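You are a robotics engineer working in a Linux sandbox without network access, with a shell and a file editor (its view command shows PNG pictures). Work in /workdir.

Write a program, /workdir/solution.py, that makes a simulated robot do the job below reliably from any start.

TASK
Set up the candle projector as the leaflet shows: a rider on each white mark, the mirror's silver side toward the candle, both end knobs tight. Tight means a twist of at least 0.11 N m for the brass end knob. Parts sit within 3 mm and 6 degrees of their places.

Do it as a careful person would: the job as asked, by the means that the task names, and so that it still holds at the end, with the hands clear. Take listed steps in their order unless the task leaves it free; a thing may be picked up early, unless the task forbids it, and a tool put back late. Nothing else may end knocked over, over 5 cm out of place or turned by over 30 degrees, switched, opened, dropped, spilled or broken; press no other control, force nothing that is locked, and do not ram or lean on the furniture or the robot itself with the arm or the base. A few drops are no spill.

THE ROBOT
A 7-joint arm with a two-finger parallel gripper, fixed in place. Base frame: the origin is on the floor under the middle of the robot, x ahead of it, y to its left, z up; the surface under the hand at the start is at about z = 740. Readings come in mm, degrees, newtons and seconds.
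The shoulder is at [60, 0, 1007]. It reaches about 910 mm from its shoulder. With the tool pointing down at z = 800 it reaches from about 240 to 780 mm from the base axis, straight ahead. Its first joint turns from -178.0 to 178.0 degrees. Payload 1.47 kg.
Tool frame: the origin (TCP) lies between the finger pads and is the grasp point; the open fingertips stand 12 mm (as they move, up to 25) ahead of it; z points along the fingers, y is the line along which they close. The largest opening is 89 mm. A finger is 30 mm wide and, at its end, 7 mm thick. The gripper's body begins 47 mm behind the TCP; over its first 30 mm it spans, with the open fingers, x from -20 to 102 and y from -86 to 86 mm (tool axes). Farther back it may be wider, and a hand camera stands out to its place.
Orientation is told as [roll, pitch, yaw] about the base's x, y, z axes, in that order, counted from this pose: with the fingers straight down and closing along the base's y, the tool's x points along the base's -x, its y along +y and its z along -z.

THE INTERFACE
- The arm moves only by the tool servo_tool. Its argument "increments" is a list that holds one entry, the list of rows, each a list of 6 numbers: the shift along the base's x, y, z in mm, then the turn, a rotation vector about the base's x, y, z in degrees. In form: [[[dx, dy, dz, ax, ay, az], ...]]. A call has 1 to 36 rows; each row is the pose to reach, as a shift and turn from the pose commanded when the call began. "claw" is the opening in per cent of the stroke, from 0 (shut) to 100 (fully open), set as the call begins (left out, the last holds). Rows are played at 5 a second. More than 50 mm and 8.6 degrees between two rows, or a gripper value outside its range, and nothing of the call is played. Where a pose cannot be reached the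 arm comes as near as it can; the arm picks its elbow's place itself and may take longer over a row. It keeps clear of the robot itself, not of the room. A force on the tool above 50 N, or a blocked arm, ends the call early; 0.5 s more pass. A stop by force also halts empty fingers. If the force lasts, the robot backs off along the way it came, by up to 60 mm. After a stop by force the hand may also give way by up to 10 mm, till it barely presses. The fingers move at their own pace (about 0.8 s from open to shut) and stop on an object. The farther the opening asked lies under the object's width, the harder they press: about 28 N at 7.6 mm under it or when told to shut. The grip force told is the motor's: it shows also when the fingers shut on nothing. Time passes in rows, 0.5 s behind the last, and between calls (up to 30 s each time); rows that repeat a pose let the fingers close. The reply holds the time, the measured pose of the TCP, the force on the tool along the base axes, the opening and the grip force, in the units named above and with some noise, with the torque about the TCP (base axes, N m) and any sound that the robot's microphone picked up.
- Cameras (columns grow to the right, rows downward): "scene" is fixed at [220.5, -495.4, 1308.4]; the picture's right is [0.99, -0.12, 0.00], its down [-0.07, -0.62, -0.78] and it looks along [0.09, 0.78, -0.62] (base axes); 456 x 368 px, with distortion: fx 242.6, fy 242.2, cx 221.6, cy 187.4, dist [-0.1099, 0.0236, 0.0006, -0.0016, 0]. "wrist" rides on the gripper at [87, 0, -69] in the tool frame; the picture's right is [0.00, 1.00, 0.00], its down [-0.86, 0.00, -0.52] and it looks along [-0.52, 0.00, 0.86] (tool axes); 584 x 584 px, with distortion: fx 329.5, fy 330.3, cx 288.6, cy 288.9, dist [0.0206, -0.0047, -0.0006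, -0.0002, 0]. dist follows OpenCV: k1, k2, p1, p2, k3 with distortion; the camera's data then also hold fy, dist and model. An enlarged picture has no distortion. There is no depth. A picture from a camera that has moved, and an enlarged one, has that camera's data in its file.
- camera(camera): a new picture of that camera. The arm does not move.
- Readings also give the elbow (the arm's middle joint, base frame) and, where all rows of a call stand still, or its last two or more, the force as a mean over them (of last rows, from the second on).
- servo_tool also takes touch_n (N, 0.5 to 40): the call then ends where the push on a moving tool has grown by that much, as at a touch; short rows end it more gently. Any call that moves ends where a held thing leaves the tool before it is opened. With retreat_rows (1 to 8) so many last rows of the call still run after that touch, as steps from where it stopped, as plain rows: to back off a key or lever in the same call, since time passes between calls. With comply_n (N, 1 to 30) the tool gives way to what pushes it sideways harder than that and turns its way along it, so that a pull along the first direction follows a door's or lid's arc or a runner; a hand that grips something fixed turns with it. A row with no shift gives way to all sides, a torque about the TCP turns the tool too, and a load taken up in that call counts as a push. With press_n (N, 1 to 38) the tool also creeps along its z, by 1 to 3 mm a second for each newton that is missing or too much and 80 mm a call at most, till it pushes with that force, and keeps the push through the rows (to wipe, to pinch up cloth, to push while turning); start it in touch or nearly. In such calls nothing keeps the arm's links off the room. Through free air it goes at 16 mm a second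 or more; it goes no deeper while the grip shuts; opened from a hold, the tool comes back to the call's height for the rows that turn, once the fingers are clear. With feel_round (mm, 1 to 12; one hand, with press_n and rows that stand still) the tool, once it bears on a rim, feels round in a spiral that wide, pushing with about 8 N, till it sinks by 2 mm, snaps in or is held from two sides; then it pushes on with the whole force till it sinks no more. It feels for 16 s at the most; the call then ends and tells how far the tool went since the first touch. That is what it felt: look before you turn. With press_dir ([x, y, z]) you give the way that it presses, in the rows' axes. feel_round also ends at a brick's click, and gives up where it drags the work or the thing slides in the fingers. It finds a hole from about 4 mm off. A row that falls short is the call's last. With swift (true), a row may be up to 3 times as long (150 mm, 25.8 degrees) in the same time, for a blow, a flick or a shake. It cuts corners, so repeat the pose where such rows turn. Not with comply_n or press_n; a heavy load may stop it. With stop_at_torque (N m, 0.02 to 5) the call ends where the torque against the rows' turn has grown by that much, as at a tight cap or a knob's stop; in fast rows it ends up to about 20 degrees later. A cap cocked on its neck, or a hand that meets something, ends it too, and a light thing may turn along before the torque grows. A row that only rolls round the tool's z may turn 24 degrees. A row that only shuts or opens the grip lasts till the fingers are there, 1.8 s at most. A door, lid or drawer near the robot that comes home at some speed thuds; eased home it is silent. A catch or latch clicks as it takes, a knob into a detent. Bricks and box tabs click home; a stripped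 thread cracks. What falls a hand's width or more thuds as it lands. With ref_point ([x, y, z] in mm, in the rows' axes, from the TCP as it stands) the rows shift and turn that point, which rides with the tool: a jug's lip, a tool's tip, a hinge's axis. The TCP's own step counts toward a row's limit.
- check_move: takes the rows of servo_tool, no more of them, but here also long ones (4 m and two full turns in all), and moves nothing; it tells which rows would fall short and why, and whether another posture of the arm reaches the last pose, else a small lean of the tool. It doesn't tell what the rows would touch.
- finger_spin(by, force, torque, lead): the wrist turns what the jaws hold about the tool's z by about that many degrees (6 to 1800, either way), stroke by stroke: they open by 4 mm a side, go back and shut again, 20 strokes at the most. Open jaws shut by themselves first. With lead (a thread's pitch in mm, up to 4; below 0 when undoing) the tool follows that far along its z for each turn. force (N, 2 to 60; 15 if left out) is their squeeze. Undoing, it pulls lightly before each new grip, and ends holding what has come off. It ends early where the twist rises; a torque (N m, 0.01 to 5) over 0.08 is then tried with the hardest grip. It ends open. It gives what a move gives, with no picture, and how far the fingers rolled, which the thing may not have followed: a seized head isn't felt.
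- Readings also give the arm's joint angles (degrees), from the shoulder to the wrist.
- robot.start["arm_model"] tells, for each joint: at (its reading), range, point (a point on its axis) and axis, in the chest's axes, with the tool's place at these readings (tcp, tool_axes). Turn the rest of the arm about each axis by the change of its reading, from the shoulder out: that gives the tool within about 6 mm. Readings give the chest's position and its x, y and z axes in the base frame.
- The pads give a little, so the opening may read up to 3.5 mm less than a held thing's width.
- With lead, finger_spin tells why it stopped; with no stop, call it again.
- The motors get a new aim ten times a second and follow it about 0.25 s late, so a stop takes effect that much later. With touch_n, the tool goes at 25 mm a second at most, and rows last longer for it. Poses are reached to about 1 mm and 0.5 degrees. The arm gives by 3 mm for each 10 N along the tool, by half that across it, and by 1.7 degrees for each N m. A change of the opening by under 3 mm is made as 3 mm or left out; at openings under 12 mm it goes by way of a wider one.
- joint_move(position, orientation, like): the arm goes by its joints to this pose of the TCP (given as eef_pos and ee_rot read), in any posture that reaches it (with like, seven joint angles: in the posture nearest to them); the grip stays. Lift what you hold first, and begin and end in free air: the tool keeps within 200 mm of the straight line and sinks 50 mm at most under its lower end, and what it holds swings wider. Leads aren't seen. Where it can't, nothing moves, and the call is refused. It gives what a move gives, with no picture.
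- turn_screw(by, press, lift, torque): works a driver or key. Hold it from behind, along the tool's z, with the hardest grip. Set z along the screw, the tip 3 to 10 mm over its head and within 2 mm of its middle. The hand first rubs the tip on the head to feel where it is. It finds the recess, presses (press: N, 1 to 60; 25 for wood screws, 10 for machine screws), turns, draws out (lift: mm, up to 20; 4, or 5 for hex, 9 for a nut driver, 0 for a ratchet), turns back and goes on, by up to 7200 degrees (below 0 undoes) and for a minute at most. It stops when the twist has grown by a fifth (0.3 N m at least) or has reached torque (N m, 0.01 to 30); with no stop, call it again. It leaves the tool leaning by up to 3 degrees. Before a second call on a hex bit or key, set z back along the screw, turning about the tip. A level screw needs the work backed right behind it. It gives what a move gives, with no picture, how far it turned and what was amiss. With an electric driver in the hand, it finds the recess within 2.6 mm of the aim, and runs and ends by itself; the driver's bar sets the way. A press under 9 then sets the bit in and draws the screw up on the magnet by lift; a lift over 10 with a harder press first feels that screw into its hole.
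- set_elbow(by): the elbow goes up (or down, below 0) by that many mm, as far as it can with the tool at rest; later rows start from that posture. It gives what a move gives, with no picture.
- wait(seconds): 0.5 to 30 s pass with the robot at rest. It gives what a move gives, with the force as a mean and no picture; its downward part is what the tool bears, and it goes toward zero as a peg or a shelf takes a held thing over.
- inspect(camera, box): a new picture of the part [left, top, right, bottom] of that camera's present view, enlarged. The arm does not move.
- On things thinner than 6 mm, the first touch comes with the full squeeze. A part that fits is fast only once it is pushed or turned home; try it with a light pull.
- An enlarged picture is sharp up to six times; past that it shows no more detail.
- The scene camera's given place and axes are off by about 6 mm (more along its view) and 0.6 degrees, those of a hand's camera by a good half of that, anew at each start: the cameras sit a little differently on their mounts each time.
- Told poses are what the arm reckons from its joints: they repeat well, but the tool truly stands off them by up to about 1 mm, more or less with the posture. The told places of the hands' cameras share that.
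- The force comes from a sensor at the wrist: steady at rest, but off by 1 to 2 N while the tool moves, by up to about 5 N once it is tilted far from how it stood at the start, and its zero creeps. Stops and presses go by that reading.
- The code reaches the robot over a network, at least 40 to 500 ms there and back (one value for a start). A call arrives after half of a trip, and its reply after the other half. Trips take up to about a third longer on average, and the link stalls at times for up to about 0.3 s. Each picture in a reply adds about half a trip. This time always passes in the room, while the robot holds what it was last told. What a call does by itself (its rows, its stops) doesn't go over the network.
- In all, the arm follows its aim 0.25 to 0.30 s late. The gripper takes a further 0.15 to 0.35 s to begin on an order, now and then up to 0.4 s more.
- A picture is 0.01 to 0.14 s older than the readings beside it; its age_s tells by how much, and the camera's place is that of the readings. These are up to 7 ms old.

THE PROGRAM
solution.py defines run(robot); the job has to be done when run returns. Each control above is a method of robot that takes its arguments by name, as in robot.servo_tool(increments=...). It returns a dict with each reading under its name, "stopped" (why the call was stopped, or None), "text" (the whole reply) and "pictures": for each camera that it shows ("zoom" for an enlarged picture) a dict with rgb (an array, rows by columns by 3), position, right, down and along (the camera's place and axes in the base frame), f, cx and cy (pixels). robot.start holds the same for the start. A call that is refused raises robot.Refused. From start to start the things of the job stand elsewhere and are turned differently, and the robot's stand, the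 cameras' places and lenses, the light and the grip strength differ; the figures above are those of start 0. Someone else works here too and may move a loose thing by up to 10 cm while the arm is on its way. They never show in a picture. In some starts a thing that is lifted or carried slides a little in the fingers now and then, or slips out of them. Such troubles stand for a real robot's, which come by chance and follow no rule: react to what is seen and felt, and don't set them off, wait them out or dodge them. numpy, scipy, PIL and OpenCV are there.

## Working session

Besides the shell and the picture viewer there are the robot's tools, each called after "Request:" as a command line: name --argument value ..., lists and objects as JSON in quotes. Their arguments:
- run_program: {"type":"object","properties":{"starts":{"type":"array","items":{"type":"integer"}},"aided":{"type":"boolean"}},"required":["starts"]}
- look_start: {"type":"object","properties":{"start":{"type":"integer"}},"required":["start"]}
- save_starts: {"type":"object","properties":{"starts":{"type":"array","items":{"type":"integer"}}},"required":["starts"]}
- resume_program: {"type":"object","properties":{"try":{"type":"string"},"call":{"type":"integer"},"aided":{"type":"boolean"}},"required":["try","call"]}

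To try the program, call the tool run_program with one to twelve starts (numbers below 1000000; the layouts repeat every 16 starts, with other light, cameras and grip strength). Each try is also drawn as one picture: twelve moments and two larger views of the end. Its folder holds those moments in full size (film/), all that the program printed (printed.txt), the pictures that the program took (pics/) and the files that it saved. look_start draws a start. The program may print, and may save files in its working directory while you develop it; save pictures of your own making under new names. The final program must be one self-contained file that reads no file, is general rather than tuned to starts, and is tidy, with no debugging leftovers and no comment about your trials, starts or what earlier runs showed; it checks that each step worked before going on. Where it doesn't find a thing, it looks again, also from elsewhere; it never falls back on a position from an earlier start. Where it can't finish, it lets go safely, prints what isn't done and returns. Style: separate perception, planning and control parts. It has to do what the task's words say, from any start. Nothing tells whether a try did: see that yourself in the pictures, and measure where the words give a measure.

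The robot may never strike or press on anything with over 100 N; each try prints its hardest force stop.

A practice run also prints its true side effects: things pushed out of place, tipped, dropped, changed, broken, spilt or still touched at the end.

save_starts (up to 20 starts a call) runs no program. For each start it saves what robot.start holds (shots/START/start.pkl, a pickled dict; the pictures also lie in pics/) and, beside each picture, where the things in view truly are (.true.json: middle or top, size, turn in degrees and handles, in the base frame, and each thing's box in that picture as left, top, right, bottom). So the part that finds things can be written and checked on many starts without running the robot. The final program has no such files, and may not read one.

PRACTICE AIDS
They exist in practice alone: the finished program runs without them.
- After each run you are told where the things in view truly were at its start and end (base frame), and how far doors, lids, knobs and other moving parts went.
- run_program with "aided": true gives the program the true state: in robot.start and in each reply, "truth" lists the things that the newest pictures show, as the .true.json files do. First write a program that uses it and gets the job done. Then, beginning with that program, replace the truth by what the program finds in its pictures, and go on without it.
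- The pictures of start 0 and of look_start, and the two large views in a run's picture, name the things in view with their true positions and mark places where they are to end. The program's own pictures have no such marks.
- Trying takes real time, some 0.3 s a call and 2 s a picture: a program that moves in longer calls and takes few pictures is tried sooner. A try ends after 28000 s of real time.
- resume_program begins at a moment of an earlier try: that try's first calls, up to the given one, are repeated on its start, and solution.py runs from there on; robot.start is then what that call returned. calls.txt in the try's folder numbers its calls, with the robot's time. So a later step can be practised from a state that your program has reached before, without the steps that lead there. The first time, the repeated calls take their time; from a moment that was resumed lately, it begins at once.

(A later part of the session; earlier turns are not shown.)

```bash
cd /workdir && cat src/c_perception.py
```

```text
# ======================================================================================
# Perception
# ======================================================================================

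def camera_pose(picture):
    axes = np.array([picture['right'], picture['down'], picture['along']]).T
    return pose(picture['position'], rot(rot_vector(axes)))


def sample(image, pixels):
    """Reads the image at a table of pixel positions; outside the image it gives 0."""
    return cv2.remap(image, np.ascontiguousarray(pixels, np.float32), None, cv2.INTER_LINEAR)


@dataclass
class Match:
    """Model edge points, and how far along their normals the nearest edges in the pictures lie."""
    points: np.ndarray
    normals: np.ndarray
    gaps: np.ndarray
    strengths: np.ndarray
    errors: np.ndarray

    @staticmethod
    def joined(matches):
        return Match(*[np.concatenate(column) for column in zip(*[vars(m).values() for m in matches])])

    def slopes(self, frame):
        """How the gaps close under a shift and turn of the points in the given frame."""
        R = frame[:3, :3]
        return np.hstack([self.normals @ R, np.radians(np.cross(self.points - frame[:3, 3], self.normals)) @ R])

    def support(self):
        """The share of the points that lie on an edge."""
        return float(np.sum(self.strengths * (abs(self.gaps) < 1.3 * self.errors)) / max(len(self.gaps), 20))


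class View:
    """A picture, the place of its camera, and the hand that may stand in front of it."""

    def __init__(self, picture, place, tool=None, opening=0.0, white=None):
        self.rgb, self.place, self.tool, self.white, self.paints = picture['rgb'], place, tool, white, {}
        self.focus = np.array([picture['f'], picture.get('fy', picture['f'])])
        self.centre = np.array([picture['cx'], picture['cy']])
        self.distortion = np.array(picture.get('dist', np.zeros(5)))
        self.size = np.array(self.rgb.shape[1::-1])
        self.hand = Boxes() if tool is None else (finger_boxes(opening) + PALM).at(tool)

    @property
    def eye(self):
        return self.place[:3, 3]

    @cached_property
    def smooth(self):
        return cv2.GaussianBlur(self.rgb.astype(np.float32), (0, 0), 0.9)

    @cached_property
    def gradients(self):
        return [cv2.Scharr(self.smooth, cv2.CV_32F, *way) / 32 for way in ((1, 0), (0, 1))]

    @cached_property
    def grain(self):
        """The size of a gradient that is mere noise."""
        return max(float(np.percentile(np.hypot(*[norm(g[::4, ::4]) for g in self.gradients]), 35)), 0.35)

    @cached_property
    def edge_maps(self):
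        """For each of eight directions, how near each pixel is to an edge that runs that way."""
        maps = []
        for angle in np.radians(np.arange(8) * 22.5):
            c, s, (gx, gy) = np.float32(np.cos(angle)), np.float32(np.sin(angle)), self.gradients
            clean = norm(c * gy - s * gx) - 1.5 * norm(c * gx + s * gy) - self.grain
            spread = cv2.dilate(np.clip(clean / (4 * self.grain), 0, 1), np.ones((2, 2)))
            maps.append((255 * cv2.GaussianBlur(spread, (0, 0), 1.2)).astype(np.uint8))
        return np.array(maps)

    def painted(self, paint):
        """How far each pixel has the paint's colour."""
        if paint not in self.paints:
            self.paints[paint] = paint.share(cv2.cvtColor(self.smooth / np.float32(self.white), cv2.COLOR_RGB2HSV))
        return self.paints[paint]

    def blobs(self, paint, radius, known):
        """Bright where an unknown thing of this colour and about this many pixels in radius stands out."""
        unknown = self.clear_of(known) * self.free
        colour = self.painted(paint) * unknown
        outline = cv2.dilate(colour, np.ones((5, 5))) * unknown * self.edge_maps.max(0) / np.float32(255)
        core, edges, around = [cv2.GaussianBlur(image, (0, 0), width * radius)
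                               for image, width in ((colour, 0.3), (outline, 0.55), (colour, 1.0))]
        return core * edges * (1 - 0.8 * around)

    def clear_of(self, boxes):
        mask = np.ones(self.rgb.shape[:2], np.uint8)
        for corners in boxes.corners().reshape(-1, 8, 3):
            if ((corners - self.eye) @ self.place[:3, 2]).min() > 5:
                cv2.fillConvexPoly(mask, cv2.convexHull(np.rint(self.project(corners)).astype(np.int32)), 0)
        return cv2.erode(mask, np.ones((7, 7)))

    @cached_property
    def free(self):
        return self.clear_of(self.hand)

    def project(self, points):
        local = (points - self.eye) @ self.place[:3, :3]
        x, y = np.moveaxis(local[..., :2] / np.maximum(local[..., 2:], 1e-3), -1, 0)
        k1, k2, p1, p2, k3 = self.distortion
        r = np.minimum(x * x + y * y, 2.5)
        gain = 1 + r * (k1 + r * (k2 + r * k3))
        x, y = np.clip(x, -9, 9), np.clip(y, -9, 9)
        bent = np.stack([x * gain + 2 * p1 * x * y + p2 * (r + 2 * x * x),
                         y * gain + 2 * p2 * x * y + p1 * (r + 2 * y * y)], axis=-1)
        return bent * self.focus + self.centre

    def frames(self, points, margin=4.0):
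        pixels = self.project(points)
        return ((pixels > margin) & (pixels < self.size - 1 - margin)).all(-1)

    def covers(self, points, margin=4.0):
        """Which of these points, all well beyond the hand, are in the picture."""
        seen = self.frames(points, margin)
        columns, rows = self.project(points[seen]).astype(int).T
        seen[seen] = self.free[rows, columns]
        return seen

    def sees(self, points, blockers=Boxes()):
        seen = self.frames(points)
        seen[seen] = ~(self.hand.hide(self.eye, points[seen], 0.5) | blockers.hide(self.eye, points[seen], -0.5))
        return seen

    def contour(self, shape, T, blockers=Boxes(), stride=1):
        points, tangents, shades, outward = shape.contour(apply(inv(T), self.eye), stride)
        points, R = apply(T, points), T[:3, :3]
        seen = self.sees(points, blockers)
        return points[seen], tangents[seen] @ R.T, shades[seen], outward[seen] @ R.T

    def match(self, shape, T, reach, blockers=Boxes()):
        """Looks for edges within reach of the shape's contour."""
        points, tangents, shades, _ = self.contour(shape, T, blockers)
        if not len(points):
            return Match(points, points, shades, shades, shades)
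        normals = unit(np.cross(self.eye - points, tangents))
        pixels = self.project(points)
        along = unit(self.project(points + 0.1 * tangents) - pixels)
        across = along[:, ::-1] * (1, -1)
        scale = np.sum((self.project(points + 0.1 * normals) - pixels) * across, 1) / 0.1
        span = max(reach * np.median(scale), 2.0)
        offsets = steps(span + 1.5, 0.5)
        spots = pixels[:, None] + offsets[:, None] * across[:, None]
        gx, gy = [sum(sample(g, spots + k * along[:, None]) for k in (-1.5, 0, 1.5)) / 3 for g in self.gradients]
        rise, stray = [gx * d[:, None, :1] + gy * d[:, None, 1:] for d in (across, along)]
        height = norm(rise)
        clean = np.maximum(height - norm(stray) - self.grain, 0) * (rise.sum(2) * shades[:, None] >= 0)
        peaks = (height[:, 1:-1] >= height[:, :-2]) & (height[:, 1:-1] >= height[:, 2:])
        merit = peaks * np.sqrt(clean[:, 1:-1]) * np.exp(-1.2 * (offsets[1:-1] / span) ** 2)
        n, k = np.arange(len(points)), merit.argmax(1) + 1
        before, top, after = height[n, k - 1], height[n, k], height[n, k + 1]
        offset = offsets[k] + 0.25 * np.clip((before - after) / np.minimum(before - 2 * top + after, -1e-6), -1, 1)
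        strengths = np.minimum(clean[n, k] / (2.5 * self.grain), 1) * (merit[n, k - 1] > 0)
        return Match(points, normals, offset / scale, strengths, 0.3 + 0.6 / scale)

    def likeness(self, kind, T, blockers, shifts=np.zeros((1, 2)), stride=1):
        """For each level shift of the pose, how well the edges, the colour inside and the colour outside agree."""
        points, tangents, _, outward = self.contour(kind.shape, T, blockers, stride)
        faces, normals, painted = kind.shape.surface(apply(inv(T), self.eye), stride ** 2)
        faces = apply(T, faces)
        seen = self.sees(faces, blockers) & (normals @ T[2, :3] > (0.6 if kind.paint.mirrors else -1))
        groups = [points, faces[seen & painted], np.vstack([(points + 3 * outward)[outward.any(1)], faces[seen & ~painted]])]
        if min(map(len, groups)) < 3:
            return None
        here, *moved = self.project(np.vstack(groups) + np.array([0 * X, X, Y])[:, None])
        pixels = np.clip(np.rint(here + np.tensordot(shifts, moved - here, 1)).astype(int), 0, self.size - 1)
        on, inside, outside = np.split(pixels @ (1, self.size[0]), np.cumsum([len(g) for g in groups[:2]]), axis=1)
        ways = np.rint(bearing(self.project(points + tangents) - here[:len(points)]) / 22.5).astype(int) % 8
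        colour = self.painted(kind.paint).ravel()
        return np.array([self.edge_maps.reshape(8, -1)[ways, on].mean(1) / 255,
                         colour[inside].mean(1), 1 - colour[outside].mean(1)]).T

    def plan(self, image, xs, ys, height):
        """The image laid out on a level plane, rows along x, and where the plane is in view."""
        points = np.stack(np.broadcast_arrays(xs[:, None], ys, height), axis=-1)
        return sample(image, self.project(points)), self.covers(points)


def robust_step(slopes, match, reach, state, slack):
    """The change of state that closes most gaps, held back by a prior of the given width."""
    step = np.zeros(len(state))
    for _ in range(4):
        misses = (match.gaps - slopes @ step) / np.maximum(match.errors, reach / 2)
        weights = match.strengths / match.errors ** 2 / (1 + 2 * misses ** 2) ** 2 / 4
        information = slopes.T @ (slopes * weights[:, None]) + np.diag(1 / slack ** 2)
        step = np.linalg.solve(information, slopes.T @ (weights * match.gaps) - state / slack ** 2)
    return step


def narrowing(reach):
    return np.append(np.geomspace(reach, 0.8, 5), 0.8)


def fit(shape, T, views, slack, reach=3.0, blockers=Boxes(), axes=np.eye(3)):
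    """Refines a pose on the edges in the views; slack is how far it may shift and turn along the axes."""
    frame, state = pose(apply(T, shape.middle), axes), np.zeros(6)
    for span in narrowing(reach):
        now = frame @ twist(state) @ inv(frame) @ T
        match = Match.joined([view.match(shape, now, span, blockers) for view in views])
        step = robust_step(match.slopes(frame), match, span, state, np.array(slack, float))
        state = state + step
    return frame @ twist(state) @ inv(frame) @ T, match.support()


def best_fit(shape, starts, views, slack, reach, blockers=Boxes(), axes=np.eye(3), enough=0.88):
    """Fits from one start after the other, until one fit has enough support."""
    best = (starts[0], 0.0)
    for T in starts:
        result = fit(shape, T, views, slack, reach, blockers, axes)
        if result[1] > best[1] + 0.01:
            best = result
        if best[1] > enough:
            break
    return best


def locate_resting(scene, part, view, slack=(4, 4, 0.7, 1, 1, 8)):
    """Corrects the pose of a part on the bench or on the rail; gives how well the picture bears it out."""
    kind, blockers = part.kind, scene.solids(part).near(part.middle, 200)
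    starts = [turned_about(shifted(part.pose, (x, y, 0)), part.middle, Z * yaw)
              for x, y, yaw in ((0, 0, 0), (4, 0, 0), (-4, 0, 0), (0, 4, 0), (0, -4, 0), (0, 0, 10), (0, 0, -10))]
    T, support = best_fit(kind.shape, starts, [view], slack, 3.0, blockers)
    fits = [(T, support)] + [fit(kind.shape, T @ twin, [view], slack, 3.0, blockers) for twin in kind.twins]
    merits = np.array([merit([view.likeness(kind, T, blockers)], support) for T, support in fits])
    T, support = fits[merits.argmax() if merits.max() > merits[0] + 0.15 else 0]
    if support > 0.5:
        part.pose = T
    return support


def locate_rail(scene, view, blockers=Boxes()):
    """Corrects the rail's pose; gives how well the picture bears it out."""
    rail, support = fit(RAIL, scene.rail, [view], (2, 2, 0.4, 0.1, 0.05, 0.3), 2.5,
                        scene.part_boxes() + blockers, scene.rail[:3, :3])
    if support > 0.5:
        scene.move_rail(rail)
    return support


def recover_rail(scene, view):
    """Finds a rail that has been pushed aside, in a picture of all of it."""
    spotted = spot_rail(view, scene.table, scene.rail[:3, 3], 400)
    nudges = sorted(grid(steps(16, 8), steps(16, 8), steps(4, 2)), key=norm)
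    starts = ([] if spotted is None else [spotted]) + [scene.rail @ twist((x, y, 0, 0, 0, yaw)) for x, y, yaw in nudges]
    rail, support = best_fit(RAIL, starts, [view], (8, 8, 0.3, 0.1, 0.05, 2), 6.0, scene.part_boxes(), enough=0.8)
    if support > 0.5:
        scene.move_rail(rail)


def locate_held(kind, held, view, spin=False):
    """A part's pose in the hand, where it may have slid or swung between the pads, and the support for that.
    With spin, its turn about its own axis is not known yet."""
    T, across = view.tool @ held, view.tool[:3, 1]
    axes = np.column_stack([unit(np.cross(across, T[:3, 2])), across, T[:3, 2]])
    pads, down = apply(view.tool, 12 * Z), unit(across * across[2] - Z)
    slack = (2.5, 0.5, 2.5, 0.5, 4, 8 if spin else 0.5)
    if spin:
        starts = T @ turned(np.outer(np.arange(0, kind.symmetry, 15), Z))
        T, _ = best_fit(kind.shape, starts, [view], slack, 2.0, axes=axes, enough=1)
    slips = sorted(grid(np.arange(0, 25, 4), steps(24, 8)), key=lambda slip: slip[0] + abs(slip[1]))
    starts = [shifted(turned_about(T, pads, swing * across), slide * down) for slide, swing in slips]
    T, support = best_fit(kind.shape, starts, [view], slack, 2.5, axes=axes, enough=0.8)
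    return inv(view.tool) @ T, support


def calibrate(views, mount, rail, reach):
    """Fits the hand camera's mount and the rail's pose together to the rail's marks in several views."""
    frame, state = pose(apply(rail, MARKS.middle)), np.zeros(12)
    slack = np.array([6, 6, 6, 1, 1, 1, 20, 20, 2 if len(views) < 3 else 10, 0.2, 0.2, 3])
    for span in narrowing(reach):
        now = frame @ twist(state[6:]) @ inv(frame) @ rail
        matches = [view.match(MARKS, now, span) for view in views]
        slopes = np.vstack([np.hstack([-m.slopes(view.place), m.slopes(frame)]) for view, m in zip(views, matches)])
        match = Match.joined(matches)
        state = state + robust_step(slopes, match, span, state, slack)
        for view in views:
            view.place = view.tool @ mount @ twist(state[:6])
    return mount @ twist(state[:6]), frame @ twist(state[6:]) @ inv(frame) @ rail, match.support()


def spot_rail(view, table, around=np.zeros(3), reach=900.0, cell=4.0):
    """Finds the row of six white marks on a dark beam; the red foot tells which way it lies."""
    xs, ys = around[0] + steps(reach, cell), around[1] + steps(reach, cell)
    colours, seen = view.plan(view.smooth, xs, ys, table + RAIL_TOP)
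    light = cv2.blur(np.log(colours.min(2) + 10), (3, 3))
    light = np.where(seen, light, np.nan).astype(np.float32)
    marks = grid(MARKS_X, (-10, 10))
    gaps = grid(np.append(MARKS_X - 36, MARKS_X[-1] + 36), (-10, 10))
    border = int(230 / cell)
    padded, n = np.pad(light, border, constant_values=np.nan), len(xs)
    best = (0.0, None)
    for yaw in np.arange(0, 180, 1.5):
        R = rot(Z * yaw)
        bright, dark = [np.array([padded[i:i + n, j:j + n] for i, j in
                                  np.rint(spots @ R[:2, :2].T / cell).astype(int) + border]) for spots in (marks, gaps)]
        score = np.nan_to_num(bright.min(0) - dark.max(0) + 0.3 * (bright.mean(0) - dark.mean(0)))
        i, j = np.unravel_index(score.argmax(), score.shape)
        if score[i, j] > best[0]:
            best = (score[i, j], pose((xs[i], ys[j], table), R))
    if best[0] < 0.45:
        return None
    rail, _ = fit(MARKS, best[1], [view], (20, 20, 0.1, 0.1, 0.1, 4), reach=10)
    feet = [apply(rail, grid((x - 8, x, x + 8), (-46, -38, 38, 46), (14,))) for x in (-STUD_X, STUD_X)]
    redness = [np.mean(colour[..., 0] - colour[..., 1]) for colour in
               (sample(view.smooth, view.project(foot)[None]) for foot in feet)]
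    if abs(redness[0] - redness[1]) < 10:
        return None
    return rail if redness[0] > redness[1] else rail @ turned(Z * 180)


def white_of(views, rail):
    marks = apply(rail, grid(MARKS_X, (-8, 8), (RAIL_TOP,)))
    seen = [(view, marks[view.sees(marks)]) for view in views]
    return np.median(np.vstack([sample(v.smooth, v.project(spots)[None])[0] for v, spots in seen if len(spots)]), axis=0)


def spot_trays(views, scene, cell=4.0):
    """Fits the two wooden trays' rectangles to the wood-coloured ground."""
    reach = steps(720, cell)
    middle = apply(scene.bench, -170 * X)
    plans = [view.plan(view.painted(WOOD), middle[0] + reach, middle[1] + reach, scene.table + TRAY_TOP) for view in views]
    wood = np.max([share * seen for share, seen in plans], axis=0)
    centre, options = (len(reach) - 1) / 2, []
    for shape in TRAYS:
        size = np.rint(2 * shape.boxes.halves[0, 1::-1] / cell).astype(int) // 2 * 2 + 1
        peaks = []
        for yaw in np.arange(0, 180, 1.5):
            level = cv2.warpAffine(wood, cv2.getRotationMatrix2D((centre, centre), -yaw, 1), wood.shape)
            inner, outer = [cv2.boxFilter(level, -1, tuple(size + rim), normalize=False) for rim in (0, 6)]
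            score = (2.5 * inner - 1.5 * outer) / size.prod()
            for i, j in np.argwhere((score > 0.45) & (score == cv2.dilate(score, np.ones((41, 41))))):
                R = rot(Z * yaw)
                peaks.append((score[i, j], pose([*middle[:2], scene.table] + R @ [reach[i], reach[j], 0], R)))
        for _, T in apart(peaks, 150)[:2]:
            T, support = fit(shape, T, views, (10, 10, 0.3, 0.1, 0.1, 3), reach=12)
            options.append((support, T, shape))
    return [(shape, T) for _, T, shape in apart(options, 150)[:2]]


def apart(options, distance, point=np.zeros(3)):
    """Options (score, pose, ...) from the best down, less those that lie near a better one."""
    kept = []
    for option in sorted(options, key=lambda o: -o[0]):
        if all(norm(apply(option[1], point) - apply(other[1], point)) > distance for other in kept):
            kept.append(option)
    return kept


class Search:
    """Looks for parts in a set of views, by their colour and their edges."""
    RESTING = (3, 3, 0.7, 0.5, 0.5, 8)
    SURE, LIKELY = 0.6, 0.42

    def __init__(self, scene, views):
        self.scene, self.views = scene, views

    def best_views(self, point, most):
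        clear = [view for view in self.views if view.covers(point[None], 22)[0]]
        return sorted(clear, key=lambda view: norm(view.eye - point))[:most]

    def stances(self, kind, rests):
        """The ways to rest at the origin: the rest, the pose, and whether that is on a tray."""
        return [(rest, shifted(kind.resting(rest), (self.scene.table + level) * Z), level > 0) for rest in rests
                for level in {0.0, TRAY_TOP, TRAY_TOP - kind.sunk * (rest == UPRIGHT)}]

    def seeds(self, kind, rests, region):
        """Places in the region, best first, where the views agree on something of the kind's colour and size."""
        scene, spots = self.scene, region.reshape(-1, 3).copy()
        on_tray, best = scene.on_tray(spots), np.zeros(len(spots))
        known = scene.part_boxes() + RAIL.bulk.at(scene.rail)
        images = [view.blobs(kind.paint, kind.shape.radius, known) for view in self.views]
        heights = {(round(apply(T, kind.shape.middle)[2] / 4) * 4, tray) for _, T, tray in self.stances(kind, rests)}
        for height, tray in heights:
            spots[:, 2] = max(height, scene.table + tray * (TRAY_TOP + 6))
            total, count = np.zeros(len(spots)), np.zeros(len(spots))
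            for view, image in zip(self.views, images):
                seen = view.covers(spots, 12)
                total += seen * np.log(sample(image, view.project(spots).reshape(*region.shape[:2], 2)).ravel() + 0.01)
                count += seen
            score = np.exp(total / np.maximum(count, 1)) * count / (count + 0.5) * (on_tray == tray)
            best = np.maximum(best, score)
        table = best.reshape(region.shape[:2]).astype(np.float32)
        peaks = np.nonzero((best > 0.015) & (table == cv2.dilate(table, np.ones((7, 7)))).ravel())[0]
        return spots[peaks[np.argsort(-best[peaks])]] * (1, 1, 0)

    def guesses(self, kind, rests, seed):
        """The best pose near the seed for each way of resting."""
        scene, found = self.scene, []
        shifts = grid(*[steps(0.3 * kind.shape.radius + 4, 2)] * 2)
        near, stride = scene.solids().near(seed + scene.table * Z, 100), 1 + (kind.shape.radius > 25)
        for rest, start, tray in self.stances(kind, rests):
            middle = apply(start, kind.shape.middle) + seed
            spots = np.column_stack([middle[:2] + shifts, np.full(len(shifts), middle[2] + 5 * tray)])
            allowed = shifts[(scene.on_tray(spots) == tray) & ~near.hold(spots, 1.0)]
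            views, best = self.best_views(middle, 3) if len(allowed) else [], (0, None)
            for yaw in kind.yaws(rest) if views else ():
                T = pose(seed, rot(Z * yaw)) @ start
                scores = merit([view.likeness(kind, T, near, allowed, stride) for view in views])
                if scores.max() > best[0]:
                    best = (scores.max(), shifted(T, (*allowed[scores.argmax()], 0)))
            found.append(best)
        return [T for score, T in found if score > max(0.25, 0.75 * max(score for score, _ in found))]

    def confirm(self, kind, T, slack=RESTING):
        """Refines a guess; gives its score and its pose."""
        middle = apply(T, kind.shape.middle)
        near, views = self.scene.solids().near(middle, 130), self.best_views(middle, 4)
        if not views:
            return 0.0, T
        T, _ = fit(kind.shape, T, views, slack, 3.0, near)
        return merit([view.likeness(kind, T, near) for view in views])[0], T

    def find(self, parts, rests, region, tries=25):
        """Gives poses to as many of these parts, all of one kind, as can be seen in the region."""
        kind, missing, doubtful = parts[0].kind, list(parts), []
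        for seed in self.seeds(kind, rests, region):
            taken = any(norm((p.middle - seed)[:2]) < 0.4 * p.kind.shape.radius + 5
                        for p in self.scene.parts if p.pose is not None)
            if taken or RAIL.bulk.at(self.scene.rail).hold([seed + (self.scene.table + 14) * Z], 6)[0]:
                continue
            score, T = max([self.confirm(kind, T) for T in self.guesses(kind, rests, seed)] + [(0.0, None)],
                           key=lambda option: option[0])
            if score > self.SURE and self.vacant(kind, T):
                missing.pop().pose = T
            else:
                doubtful, tries = doubtful + [(score, T)], tries - 1
            if not missing or not tries:
                break
        for score, T in sorted(doubtful, key=lambda option: -option[0]):
            if missing and score > self.LIKELY and self.vacant(kind, T):
                missing.pop().pose = T

    def vacant(self, kind, T):
        return kind.shape.bulk.gaps(T[None], self.scene.part_boxes())[0] > -7


def merit(likenesses, support=None):
    """One score, from 0 to 1, out of what several views tell. The support of a fit may stand in for the edges."""
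    known = [marks for marks in likenesses if marks is not None]
    edges, inside, outside = np.mean(known, axis=0).T if known else np.zeros((3, 1))
    return (edges if support is None else support) * inside * (0.6 + 0.4 * outside)
```

```bash
cd /workdir && cat src/d_planning.py; sed -n 120,150p src/b_models.py
```

```text
# ======================================================================================
# Planning
# ======================================================================================

FINGER_ROOM = 12.0
BACK_OFF = 55.0


def leaning(heading, tilt):
    """Tool axes with the camera on the heading's side and the fingers tilted toward that side."""
    return rot(np.multiply.outer(heading, Z)) @ rot(np.multiply.outer(-np.asarray(tilt), Y)) @ np.diag([1.0, -1, -1])


def backed_off(tool, distance=BACK_OFF):
    return tool @ pose(-distance * Z)


def lowest(body, poses):
    return (poses[..., 2, :3] @ body.corners().T).min(-1) + poses[..., 2, 3]


def raised(body, poses, floor):
    """The poses moved straight up until the body is above the floor."""
    return pose(np.multiply.outer(np.maximum(floor - lowest(body, poses), 0), Z)) @ poses


def through(*stops):
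    return np.concatenate([line(a, b) for a, b in zip(stops, stops[1:]) if norm(difference(a, b)) > 0.01] or [stops[-1:]])


@dataclass
class Grasps:
    """Tool poses in a part's frame, the part's width between the fingers, and how poorly each one holds."""
    poses: np.ndarray
    widths: np.ndarray
    costs: np.ndarray

    def __getitem__(self, which):
        return Grasps(self.poses[which], self.widths[which], self.costs[which])


@cache
def grasps_of(kind):
    found = []
    for grip in kind.grips:
        headings = (0, 180) if kind.symmetry > 180 else (0,)
        heading, tilt, side, deep = grid(headings, np.arange(-180, 180, 10), steps(12, 4), np.arange(-8, 23, 2)).T
        R, tip = leaning(heading + grip.turn, tilt), tip_depth(grip.width)
        poses = pose((grip.bottom + grip.top) / 2 * Z, R) @ pose(np.outer(side, X) + np.outer(deep - tip, Z))
        face = grid(steps(grip.half_breadth, 2), (0,), np.arange(grip.bottom + 0.5, grip.top)) @ rot(Z * grip.turn).T
        on_pad = (face - poses[:, None, :3, 3]) @ R
        touched = (abs(on_pad[..., 0]) < 13) & (on_pad[..., 2] < tip - 1) & (on_pad[..., 2] > tip - 32)
        weights = touched / np.maximum(touched.sum(1, keepdims=True), 1)
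        centre = weights @ face
        spread = np.sqrt(np.sum(weights * norm(face - centre[:, None]) ** 2, axis=1))
        covered = np.max(touched * (tip - on_pad[..., 2]), axis=1)
        costs = (grip.cost + (3 / np.clip(spread, 0.1, 8)) ** 2 + (norm(centre[:, :2]) / 10) ** 2 + (side / 25) ** 2
                 + (5 / np.clip(covered, 0.1, 20)) ** 2 + (np.sum(weights * on_pad[..., 0], axis=1) / 12) ** 2)
        keep = (spread > 1.6) & (covered > 5)
        keep[keep] = hand_boxes(grip.width + 3).gaps(poses[keep], kind.shape.bulk) > 1
        for turn in np.arange(0, kind.symmetry, 15) if kind.symmetry and not grip.half_breadth else (0,):
            found.append((turned(Z * turn) @ poses[keep], np.full(keep.sum(), grip.width), costs[keep]))
    return Grasps(*map(np.concatenate, zip(*found)))


@dataclass
class Transfer:
    """A way to move a part: the grasp, the part's pose where it is taken, and its resting pose if it cannot go
    straight to its goal."""
    grasp: np.ndarray
    width: float
    source: np.ndarray
    stopover: np.ndarray = None


class Planner:
    SIGHT = unit(np.array([0, -0.25, 1]))
    STEEPEST = 72.0
    AWKWARD = 9.0

    def __init__(self, kinematics, scene):
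        self.kinematics, self.scene = kinematics, scene

    def vantage(self, joints, point, distance, heading=None, tilt=16.0):
        """A tool pose from which the hand's camera has the point in full view."""
        headings, tilts = grid(np.arange(0, 360, 15) + (heading or 0), tilt + steps(30, 10)).T
        R, mount, hand = leaning(headings, tilts), self.scene.mount, hand_boxes(HAND_STROKE)
        poses = pose(point - R @ (mount[:3, 3] + distance * mount[:3, :3] @ self.SIGHT), R)
        poses = raised(hand, poses, self.scene.ceiling(poses[:, :3, 3]) + 15)
        postures, cost = self.kinematics.solve(poses)
        cost += 10.0 * (hand.gaps(poses, self.scene.obstacles()) < 10)
        cost += ((tilts - tilt) / 20) ** 2 + abs(postures - joints).max(1) / 300
        if heading is not None:
            cost += (wrapped(headings - heading) / 30) ** 2
        if cost.min() >= 10:
            raise Trouble('there is no place to look from')
        return poses[cost.argmin()]

    def posture(self, tool):
        joints, strain = self.kinematics.solve(tool[None])
        if np.isinf(strain[0]):
            raise Trouble('a pose is out of reach')
        return joints[0]

    def route(self, start, joints, goal, body):
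        """Up, across above everything, and down again, turning the way that the joints allow."""
        posture, joints = self.posture(goal), self.kinematics.follow(start[None], joints)[0][0]
        count = int(max(norm(goal[:3, 3] - start[:3, 3]) / 40, abs(posture - joints).max() / 6)) + 2
        share = np.linspace(0, 1, count)[:, None]
        turns = self.kinematics.forward(joints + share * (posture - joints))[0][:, :3, :3]
        ends = [rot_vector(T[:3, :3] @ R.T) for T, R in ((start, turns[0]), (goal, turns[-1]))]
        turns = rot((1 - share) * ends[0] + share * ends[1]) @ turns
        across = pose((1 - share) * start[:3, 3] + share * goal[:3, 3], turns)
        return through(start, *raised(body, across, self.scene.ceiling(across[:, :3, 3])), goal)

    def leap(self, start, joints, goal, body):
        """Poses above start and goal between which a move by the joints is clear, and the last one's posture."""
        floor, obstacles = self.scene.ceiling([start[:3, 3], goal[:3, 3]]), self.scene.obstacles()
        for extra in (15, 45, 90):
            ends = raised(body, np.array([start, goal]), floor + extra)
            postures, strain = self.kinematics.solve(ends[1:])
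            first = joints + np.diff(self.kinematics.follow(np.array([start, ends[0]]), joints)[0], axis=0)
            path = self.kinematics.forward(first + np.linspace(0, 1, 25)[:, None] * (postures - first))[0]
            if np.isfinite(strain[0]) and body.gaps(path, obstacles).min() > 20 and lowest(body, path).min() > floor:
                return ends[0], ends[1], postures[0]
        return None

    def ease(self, part, T, grasps):
        """For each grasp and each variant of the part's pose T, what it costs to have the hand there."""
        tools = part.kind.variants(T) @ grasps.poses[:, None]
        tilts = angle_between(tools[..., :3, 2], -Z)
        cost = np.where(tilts < self.STEEPEST, (tilts / 40) ** 2, np.inf)
        obstacles = self.scene.obstacles(part).near(T[:3, 3], 330)
        for width, (room, distance) in product(set(grasps.widths), ((0, 0), (1, 0), (1, 20), (1, 45))):
            live = np.isfinite(cost) & (grasps.widths == width)[:, None]
            hand = hand_boxes(width + FINGER_ROOM) if room else finger_boxes(width)
            gaps = hand.gaps(backed_off(tools[live], distance), obstacles, 7.0)
            cost[live] += np.where(gaps > 1.2, 1.5 * (1 - gaps / 7) ** 2, np.inf)
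        live = np.isfinite(cost)
        if live.any():
            turns = tools[live][:, :3, :3].round(3) + 0.0
            _, first, back = np.unique(turns, axis=0, return_index=True, return_inverse=True)
            cost[live] += self.reach(tools[live][first])[back.ravel()]
        for tool in part.shunned:
            cost += 5 * (norm(difference(tools, tool) * (2, 2, 2, 1, 1, 1)) < 30)
        return cost

    def reach(self, tools):
        """The strain of standing at each pose, backed off from it, and lifted above it."""
        joints, strain = self.kinematics.solve(tools)
        for other in (shifted(tools, -8 * Z), backed_off(tools), shifted(tools, 90 * Z)):
            live = np.isfinite(strain)
            if live.any():
                near, good = self.kinematics.follow(other[live], joints[live], rounds=6)
                strain[live] = np.where(good, np.maximum(strain[live], self.kinematics.strain(near)), np.inf)
        return strain

    def link(self, part, source, goal, grasps):
        """The cost of the easiest way to take the part at source and leave it at goal, and that way."""
        upright = [angle_between((part.kind.variants(T) @ grasps.poses[:, None])[..., :3, 2], -Z).min(1) < self.STEEPEST
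                   for T in (source, goal)]
        grasps = grasps[upright[0] & upright[1]]
        taking = self.ease(part, source, grasps)
        possible = np.isfinite(taking.min(1))
        grasps, taking = grasps[possible], taking[possible]
        leaving = self.ease(part, goal, grasps)
        total = grasps.costs + taking.min(1) + leaving.min(1)
        for k in np.argsort(total)[:min(np.isfinite(total).sum(), 40)]:
            ends = part.kind.variants(source)[taking[k].argmin()], part.kind.variants(goal)[leaving[k].argmin()]
            if np.isfinite(self.reach(np.array(ends) @ grasps.poses[k])).all():
                return total[k], Transfer(grasps.poses[k], grasps.widths[k], ends[0])
        return np.inf, None

    def transfer(self, part, goal):
        """Tries the firmest grasps first, then all, and then a way by a stopover."""
        grasps = grasps_of(part.kind)
        cost, plan = self.link(part, part.pose, goal, grasps[grasps.costs < np.percentile(grasps.costs, 12)])
        if cost > grasps.costs.min() + 3:
            cost, plan = self.link(part, part.pose, goal, grasps)
        options = [(cost, plan)]
        if cost > self.AWKWARD:
            grasps = grasps[::3]
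            for stopover in self.stopovers(part):
                first, plan = self.link(part, part.pose, stopover, grasps)
                if plan:
                    plan.stopover = stopover
                    second, _ = self.link(part, stopover, goal, grasps)
                    nearer = angle_between(stopover[:3, 2], Z) < angle_between(part.pose[:3, 2], Z) - 20
                    options.append((first + min(second, 30 if nearer else np.inf), plan))
                    if options[-1][0] < self.AWKWARD:
                        break
        cost, plan = min(options, key=lambda option: option[0])
        return plan if np.isfinite(cost) else None

    def free_spot(self, part):
        """The freest spot on the trays' middle lines, which have no holes."""
        scene = self.scene
        spots = np.vstack([apply(T, grid(steps(160, 20), (0,), (TRAY_TOP,))) for _, T in scene.trays])
        room = (scene.part_boxes(part) + RAIL.bulk.at(scene.rail)).distances(spots + 8 * Z).min(0)
        return spots[(np.minimum(room, 110) - abs(norm(spots - scene.shoulder) - 560) / 6).argmax()]

    def stopovers(self, part):
        """Resting poses at the free spot, the steadiest first."""
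        kind, spot, others = part.kind, self.free_spot(part), self.scene.part_boxes(part)
        outward = bearing(spot - self.scene.shoulder)
        for rest in sorted(kind.rests, key=lambda rest: apply(kind.resting(rest), kind.shape.middle)[2]):
            for yaw in (0, 90, 180, 270) if kind.symmetry or rest not in (UPRIGHT, UPSIDE_DOWN) else (0,):
                T = pose(spot, rot(Z * (outward + yaw))) @ kind.resting(rest)
                if kind.shape.bulk.gaps(T[None], others)[0] > 4:
                    yield T

    def clearing(self, part):
        """A way to move a part to the free spot, turned as little as can be."""
        for stopover in sorted(self.stopovers(part), key=lambda T: angle_between(T[2, :3], part.pose[2, :3]) // 20):
            _, plan = self.link(part, part.pose, stopover, grasps_of(part.kind)[::3])
            if plan:
                plan.stopover = stopover
                return plan
        raise Trouble(f'the {part.kind.name} cannot be moved out of the way')

    def parking(self, part, held, width):
        """Where to leave a held part: in a resting pose if there is one within reach, else just as it is held."""
        options = [self.leaving(part, held, width, T) for T in self.stopovers(part)]
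        cost, rest = min(options, key=lambda option: option[0], default=(np.inf, None))
        if np.isfinite(cost):
            return rest
        spot = self.free_spot(part)
        tool = pose(spot, leaning(bearing(spot - self.scene.shoulder) + 180, 0))
        return raised(finger_boxes(width) + part.kind.shape.bulk.at(held), tool, spot[2]) @ held

    def leaving(self, part, held, width, goal):
        """The cost of leaving the held part at its goal, and the easiest variant of that pose."""
        cost = self.ease(part, goal, Grasps(inv(held)[None], np.array([width]), np.zeros(1)))[0]
        return cost.min(), part.kind.variants(goal)[cost.argmin()]

    def twisting(self, knob, seated):
        """A way to take a knob that leaves room down to its seat, and how far the hand can swing either way."""
        grasps, variants = grasps_of(knob.kind), knob.kind.variants(knob.pose)
        grasps = grasps[(grasps.costs < 2.5) & (angle_between(grasps.poses[:, :3, 2], -Z) < 55)]
        ease, reaches = self.ease(knob, shifted(knob.pose, (seated - knob.pose)[2, 3] * Z), grasps), (1, 2, 3)
        cost = np.array([np.max([np.roll(ease, k, axis=1) for k in range(-reach, reach + 1)], axis=0)
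                         + grasps.costs[:, None] + 4 / reach for reach in reaches])
        if np.isinf(cost.min()):
            raise Trouble('the hand cannot turn the knob')
        reach, k, variant = np.unravel_index(cost.argmin(), cost.shape)
        return Transfer(grasps.poses[k], grasps.widths[k], variants[variant]), reaches[reach] * 360 / len(variants)
        sight = unit(eye - points)
        facing_a, facing_b = np.sum(a * sight, 1), np.sum(b * sight, 1)
        across = unit(np.cross(tangents, sight))
        outward = across * (np.sign(np.sum(across * (a + b), 1)) * (np.minimum(facing_a, facing_b) < 0.04))[:, None]
        points = points + rounding[:, None] * (np.where(outward.any(1)[:, None], outward, unit(a + b)) - a - b)
        rows = [np.hstack([points, tangents, outward, shade[:, None]])[np.maximum(facing_a, facing_b) > 0.15]]
        for centre, radius, bottom, top in self.cylinders:
            flat = (eye - centre)[:2]
            if norm(flat) > 1.5 * radius and top - bottom > 4:
                heights = np.linspace(bottom + 1.5, top - 1.5, int(1.5 * (top - bottom) / self.spacing / stride))
                for side in (-1, 1):
                    out = rot(Z * (bearing(flat) + side * np.degrees(np.arccos(radius / norm(flat))))) @ X
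                    rows.append(np.hstack([centre + radius * out + np.outer(heights, Z),
                                           np.tile([*Z, *out, 0], (len(heights), 1))]))
        rows = np.vstack(rows)
        rows = rows[~self.hides(eye, rows[:, :3])]
        beyond = rows[:, :3] + 1.2 * rows[:, 6:9]
        rows[self.hides(eye, beyond + 0.5 * (beyond - eye), 0.0), 6:9] = 0
        return rows[:, :3], rows[:, 3:6], rows[:, 9], rows[:, 6:9]

    def surface(self, eye, stride=1):
        """Face points seen from the eye, their normals, and which of them have the thing's colour."""
        rows = self.faces[::stride]
        rows = rows[np.sum(rows[:, 3:6] * unit(eye - rows[:, :3]), 1) > 0.3]
        rows = rows[~self.hides(eye, rows[:, :3])]
        return rows[:, :3], rows[:, 3:6], rows[:, 6] > 0


RAIL_TOP, STUD_TOP, STUD_X = 34.0, 45.0, 229.0
MARKS_X = (np.arange(6) - 2.5) * 72.0
TRAY_TOP = 24.0
```

```bash
cd /workdir && cat src/e_control.py
```

```text
# ======================================================================================
# Control
# ======================================================================================

class Arm:
    """Moves the arm and the fingers, and keeps their last readings. aim is the pose last commanded."""
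    MOST_ROWS = 36

    def __init__(self, robot):
        self.robot = robot
        self.note(robot.start)
        self.aim = self.pose

    def note(self, reply):
        R = Rotation.from_euler('xyz', reply['ee_rot'], degrees=True).as_matrix()
        self.pose = pose(reply['eef_pos'], R @ TOOL_DOWN)
        self.joints = np.array(reply['joint angles'])
        self.opening = reply['grip_width']
        self.force = np.array(reply.get('mean force', reply['wrist_force']))
        self.torque = np.array(reply['wrist_torque'])
        self.stopped = bool(reply['stopped']) or 'out of reach' in reply['text']

    def rest(self, seconds=0.5):
        self.note(self.robot.wait(seconds=seconds))

    def play(self, poses, opening=None, **options):
        """Runs through the poses; tells whether it got to the last one without being stopped."""
        if opening is not None:
            options['claw'] = float(np.clip(100 * opening / HAND_STROKE, 0, 100))
        for first in range(0, len(poses), self.MOST_ROWS):
            chunk = np.array(poses[first:first + self.MOST_ROWS])
            try:
                self.note(self.robot.servo_tool(increments=[difference(self.aim, chunk).tolist()], **options))
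            except self.robot.Refused as refusal:
                raise Trouble('a move was refused') from refusal
            self.aim = self.pose if self.stopped else chunk[-1]
            if self.stopped:
                return False
        return True

    def move(self, target, step=40.0, **options):
        return self.play(line(self.aim, target, step), **options)

    def settle(self, target, **options):
        """A slow move through free air that makes up for an aim that has crept off the true pose."""
        for _ in range(3):
            if not self.move(target, 8, **options):
                return False
            miss = difference(self.pose, target)
            report('      settle', miss) if norm(miss[:3]) > .8 or norm(miss[3:]) > .6 else 0
            if norm(miss[:3]) < 0.8 and norm(miss[3:]) < 0.8:
                break
            self.aim = self.pose
        return True

    def grip(self, opening):
        self.play([self.aim] * 2, opening)

    def take_posture(self, target, joints):
        angles = Rotation.from_matrix(target[:3, :3] @ TOOL_DOWN).as_euler('xyz', degrees=True)
        try:
            self.note(self.robot.joint_move(position=target[:3, 3].tolist(), orientation=angles.tolist(),
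                                            like=np.asarray(joints).tolist()))
        except self.robot.Refused:
            return False
        self.aim = self.pose if self.stopped else target
        return not self.stopped

    def twist_about(self, point):
        """The torque on the tool about the upright axis through the point, in N m."""
        return self.torque[2] + np.cross(self.pose[:3, 3] - point, self.force)[2] / 1000


class Camera:
    """Takes pictures with the hand's camera."""

    def __init__(self, robot, arm, scene):
        self.robot, self.arm, self.scene = robot, arm, scene

    def view(self, picture):
        return View(picture, self.arm.pose @ self.scene.mount, self.arm.pose, self.arm.opening, self.scene.white)

    def wide(self):
        self.arm.rest()
        return self.view(self.robot.camera(camera='wrist')['pictures']['wrist'])

    def close(self, points, margin=10.0):
        """An enlarged picture of the points."""
        self.arm.rest()
        whole = self.view(self.robot.start['pictures']['wrist'])
        pixels = np.clip(whole.project(points), 0, whole.size)
        low, high = pixels.min(0), pixels.max(0)
        half = np.clip((high - low).max() / 2 + margin * whole.focus[0] / norm(points - whole.eye).mean(),
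                       50, whole.size.min() / 2)
        middle = np.clip((low + high) / 2, half, whole.size - half)
        box = [int(edge) for edge in (*middle - half, *middle + half)]
        return self.view(self.robot.inspect(camera='wrist', box=box)['pictures']['zoom'])


@dataclass
class Load:
    """A part in the hand, its pose in the tool's frame, and its width between the fingers."""
    part: Part
    held: np.ndarray
    width: float

    @property
    def bulk(self):
        return self.part.kind.shape.bulk.at(self.held)


class Hand:
    """What the hand can do: look, take, carry, insert, set down and tighten. A step that fails raises Trouble."""
    PECKS = ((0, 0), (0, 0), (1, 0), (-1, 0), (0, 1), (0, -1), (2, 0), (-2, 0), (1.2, 1.2), (-1.2, -1.2),
             (1.2, -1.2), (-1.2, 1.2))
    TIGHT = 0.17

    def __init__(self, arm, camera, planner, scene):
        self.arm, self.camera, self.planner, self.scene = arm, camera, planner, scene
        self.load = None

    def travel(self, goal, opening=HAND_STROKE):
        """Takes the empty hand to the goal, feeling its way wherever it is below the ceiling."""
        arm, body = self.arm, hand_boxes(HAND_STROKE)
        above = raised(body, goal, self.scene.ceiling(goal[:3, 3]))
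        leap = self.planner.leap(arm.aim, arm.joints, above, body)
        if leap and abs(leap[2] - arm.joints).max() > 12:
            if norm(difference(arm.aim, leap[0])) < 1 or arm.move(leap[0]):
                arm.take_posture(leap[1], leap[2])
        if not arm.play(self.planner.route(arm.aim, arm.joints, above, body), opening):
            raise Trouble('the arm did not get where it was sent')
        if above[2, 3] > goal[2, 3] + 1 and not arm.move(goal, 5, touch_n=6):
            raise Trouble('the hand met something on its way down')

    def face(self, point, distance, heading=None, tilt=16.0):
        self.travel(self.planner.vantage(self.arm.joints, point, distance, heading, tilt))

    def look(self, *vantage):
        self.face(*vantage)
        return self.camera.wide()

    def examine(self, part, *slack):
        view = self.camera.close(part.kind.shape.bulk.at(part.pose).corners())
        return locate_resting(self.scene, part, view, *slack)

    def approach(self, part, plan):
        """Brings the open fingers round the part, after a close look at it."""
        arm, part.pose = self.arm, plan.source
        part.shunned.append(part.pose @ plan.grasp)
        self.travel(backed_off(part.pose @ plan.grasp), plan.width + FINGER_ROOM)
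        support = self.examine(part)
        sure, part.sure = part.sure, False
        if support < (0.5 if sure else 0.75):
            part.lose(part.middle)
            raise Trouble(f'the {part.kind.name} is not where it was')
        if norm(difference(plan.source, part.pose)[3:]) > 45:
            raise Trouble(f'the {part.kind.name} lies the other way round')
        tool = part.pose @ plan.grasp
        if not (arm.settle(backed_off(tool, 30), touch_n=4) and arm.move(tool, 3, touch_n=3)):
            arm.move(backed_off(tool), 10)
            raise Trouble(f'the fingers met something near the {part.kind.name}')
        part.shunned.pop()

    def take(self, part, plan):
        arm = self.arm
        self.approach(part, plan)
        arm.grip(0)
        if not self.spans(plan.width):
            part.shunned.append(arm.aim)
            self.let_go(plan.width)
            raise Trouble(f'the fingers did not close on the {part.kind.name}')
        held = inv(plan.grasp)
        held[:3, 3] = (inv(arm.pose) @ part.pose)[:3, 3] * (1, 0, 1) + held[:3, 3] * Y
        self.load, tool, source = Load(part, held, plan.width), arm.aim, part.pose
        part.lose(part.middle)
        lifted = arm.move(shifted(tool, 30 * Z), 5, touch_n=10)
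        if not lifted:
            arm.rest(1.0)
            self.check()
            arm.move(tool, 5, touch_n=3)
            self.release(source)
            part.shunned.append(tool)
            raise Trouble(f'the {part.kind.name} is caught on something')
        self.gauge(self.camera.close(self.load.bulk.at(arm.pose).corners()), spin=part.kind is CUP)

    def spans(self, width):
        return -4.5 < self.arm.opening - width < 2.5

    def check(self, arrived=True):
        """Makes sure that the part is still in the hand and that the last move came to its end."""
        part = self.load.part
        part.trace = apply(self.arm.pose @ self.load.held, part.kind.shape.middle)
        if not arrived:
            self.arm.rest(1.0)
        if not self.spans(self.load.width):
            self.load = None
            raise Trouble(f'the {part.kind.name} slipped out of the fingers')
        if not arrived:
            raise Trouble(f'the arm was stopped while it held the {part.kind.name}')

    def gauge(self, view, spin=False):
        self.check()
        held, support = locate_held(self.load.part.kind, self.load.held, view, spin)
        if support > 0.45:
            self.load.held = held

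    def carry(self, goal):
        """Carries the part to a pose; goal is the part's."""
        arm, tool = self.arm, goal @ inv(self.load.held)
        self.check(arm.play(self.planner.route(arm.aim, arm.joints, tool, hand_boxes(self.load.width) + self.load.bulk)))

    def align(self, seat):
        """Measures the part in the hand and the seat below it in one picture."""
        scene, arm, load = self.scene, self.arm, self.load
        around = apply(scene.goal(seat), grid((-30, 30), (-30, 30), (seat.depth,)))
        view = self.camera.close(np.vstack([load.bulk.at(arm.pose).corners(), around]), 6)
        self.gauge(view)
        carried = load.bulk.at(arm.pose)
        if seat.under is None:
            return locate_rail(scene, view, carried)
        under = seat.under.part
        blockers = scene.solids(under).near(under.middle, 200) + carried
        T, support = fit(under.kind.shape, under.pose, [view], (2, 2, 0.4, 0.5, 0.5, 2), 2.5, blockers)
        if support > 0.5:
            under.pose = T
        return support

    def insert(self, seat):
        """Lowers the part into its seat, trying round about where it comes to stand on the rim."""
        scene, arm, load = self.scene, self.arm, self.load
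        cost, goal = self.planner.leaving(load.part, load.held, load.width, scene.goal(seat))
        if np.isinf(cost):
            raise Trouble(f'the {seat.kind.name} cannot be set in as it is held')
        variant = inv(scene.goal(seat)) @ goal

        def tool_at(height, aside=np.zeros(3)):
            return shifted(scene.goal(seat) @ variant, height * Z + aside) @ inv(load.held)

        self.carry(shifted(goal, (seat.depth + 25) * Z))
        if self.align(seat) < 0.5:
            raise Trouble(f'the place for the {seat.kind.name} is not where it was')
        sight = bearing((tool_at(0) @ scene.mount)[:3, 3] - goal[:3, 3])
        for peck in self.PECKS:
            aside = rot(Z * sight) @ (*peck, 0)
            self.check(arm.settle(tool_at(seat.depth + 6)))
            self.align(seat)
            self.check(arm.settle(tool_at(seat.depth + 3, aside)))
            for push in (4, 8):
                arm.move(tool_at(seat.thread - 8, aside), 1.5, touch_n=push)
                self.check()
                proud = arm.pose[2, 3] - tool_at(seat.thread)[2, 3]
                report('insert', seat.name, peck, push, proud, difference(arm.pose, tool_at(proud + seat.thread)), arm.force)
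                if proud < 2:
                    return self.release(shifted(scene.goal(seat) @ variant, seat.thread * Z))
                if proud + seat.thread > seat.depth - 1.5:
                    break
            self.check(arm.move(shifted(arm.aim, (seat.depth + 4 - proud - seat.thread) * Z), 4))
        raise Trouble(f'the {seat.kind.name} does not go in')

    def set_down(self, rest=None):
        """Leaves the part in the given resting pose if it can, else as the planner sees fit."""
        arm, load = self.arm, self.load
        cost, rest = (np.inf, None) if rest is None else self.planner.leaving(load.part, load.held, load.width, rest)
        if np.isinf(cost):
            rest = self.planner.parking(load.part, load.held, load.width)
        self.carry(shifted(rest, 25 * Z))
        self.gauge(self.camera.close(load.bulk.at(arm.pose).corners()))
        if arm.settle(shifted(rest, 6 * Z) @ inv(load.held), touch_n=4):
            arm.move(shifted(rest, -8 * Z) @ inv(load.held), 1.5, touch_n=3)
        self.check()
        self.release(rest)

    def release(self, T):
        load, self.load = self.load, None
        load.part.pose = T
        self.let_go(load.width)

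    def let_go(self, width):
        self.arm.grip(width + FINGER_ROOM)
        self.arm.move(backed_off(self.arm.aim), 10)

    def tighten(self, knob, plan, swing, travel):
        """Screws a knob down by up to so many mm, stroke by stroke, until it takes a firm twist."""
        self.approach(knob, plan)
        arm, axis, middle, total = self.arm, knob.middle, self.arm.aim, 0.0

        def at(angle, press=0.0):
            return shifted(turned_about(middle, axis, Z * angle), -(min(total / 360, travel) + press) * Z)

        def angle():
            return difference(middle, arm.aim)[5]

        try:
            while total < 360 * (travel + 2.5):
                back = [at(a) for a in np.linspace(angle(), swing, int(swing / 7.5) + 1)[1:]]
                if not arm.play([arm.aim] * 4 + back + back[-1:] * 2, plan.width + FINGER_ROOM, swift=True):
                    raise Trouble('the hand was stopped on its way round the knob')
                slack = arm.twist_about(axis)
                stroke = [at(a, 0.7) for a in steps(swing, 7.5)[-2::-1]]
                firm = not arm.play([arm.aim] * 5 + stroke, 0, stop_at_torque=0.12)
                if not self.spans(plan.width):
                    raise Trouble('the fingers did not close on the knob')
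                twists = [arm.twist_about(axis) - slack]
                while firm and angle() > -swing and (len(twists) < 4 or max(twists[-3:]) > 0.05):
                    arm.play([at(angle() - 3)] * 3)
                    twists.append(arm.twist_about(axis) - slack)
                    if twists[-1] > self.TIGHT:
                        report('tight', total + swing - angle(), np.round(twists, 2))
                        return
                total += max(swing - angle(), 10)
                report('   stroke', total, np.round(twists, 2), arm.force, arm.joints.round()) if firm or total % 450 < 90 else 0
            raise Trouble('the knob does not get tight')
        finally:
            self.let_go(plan.width)
```

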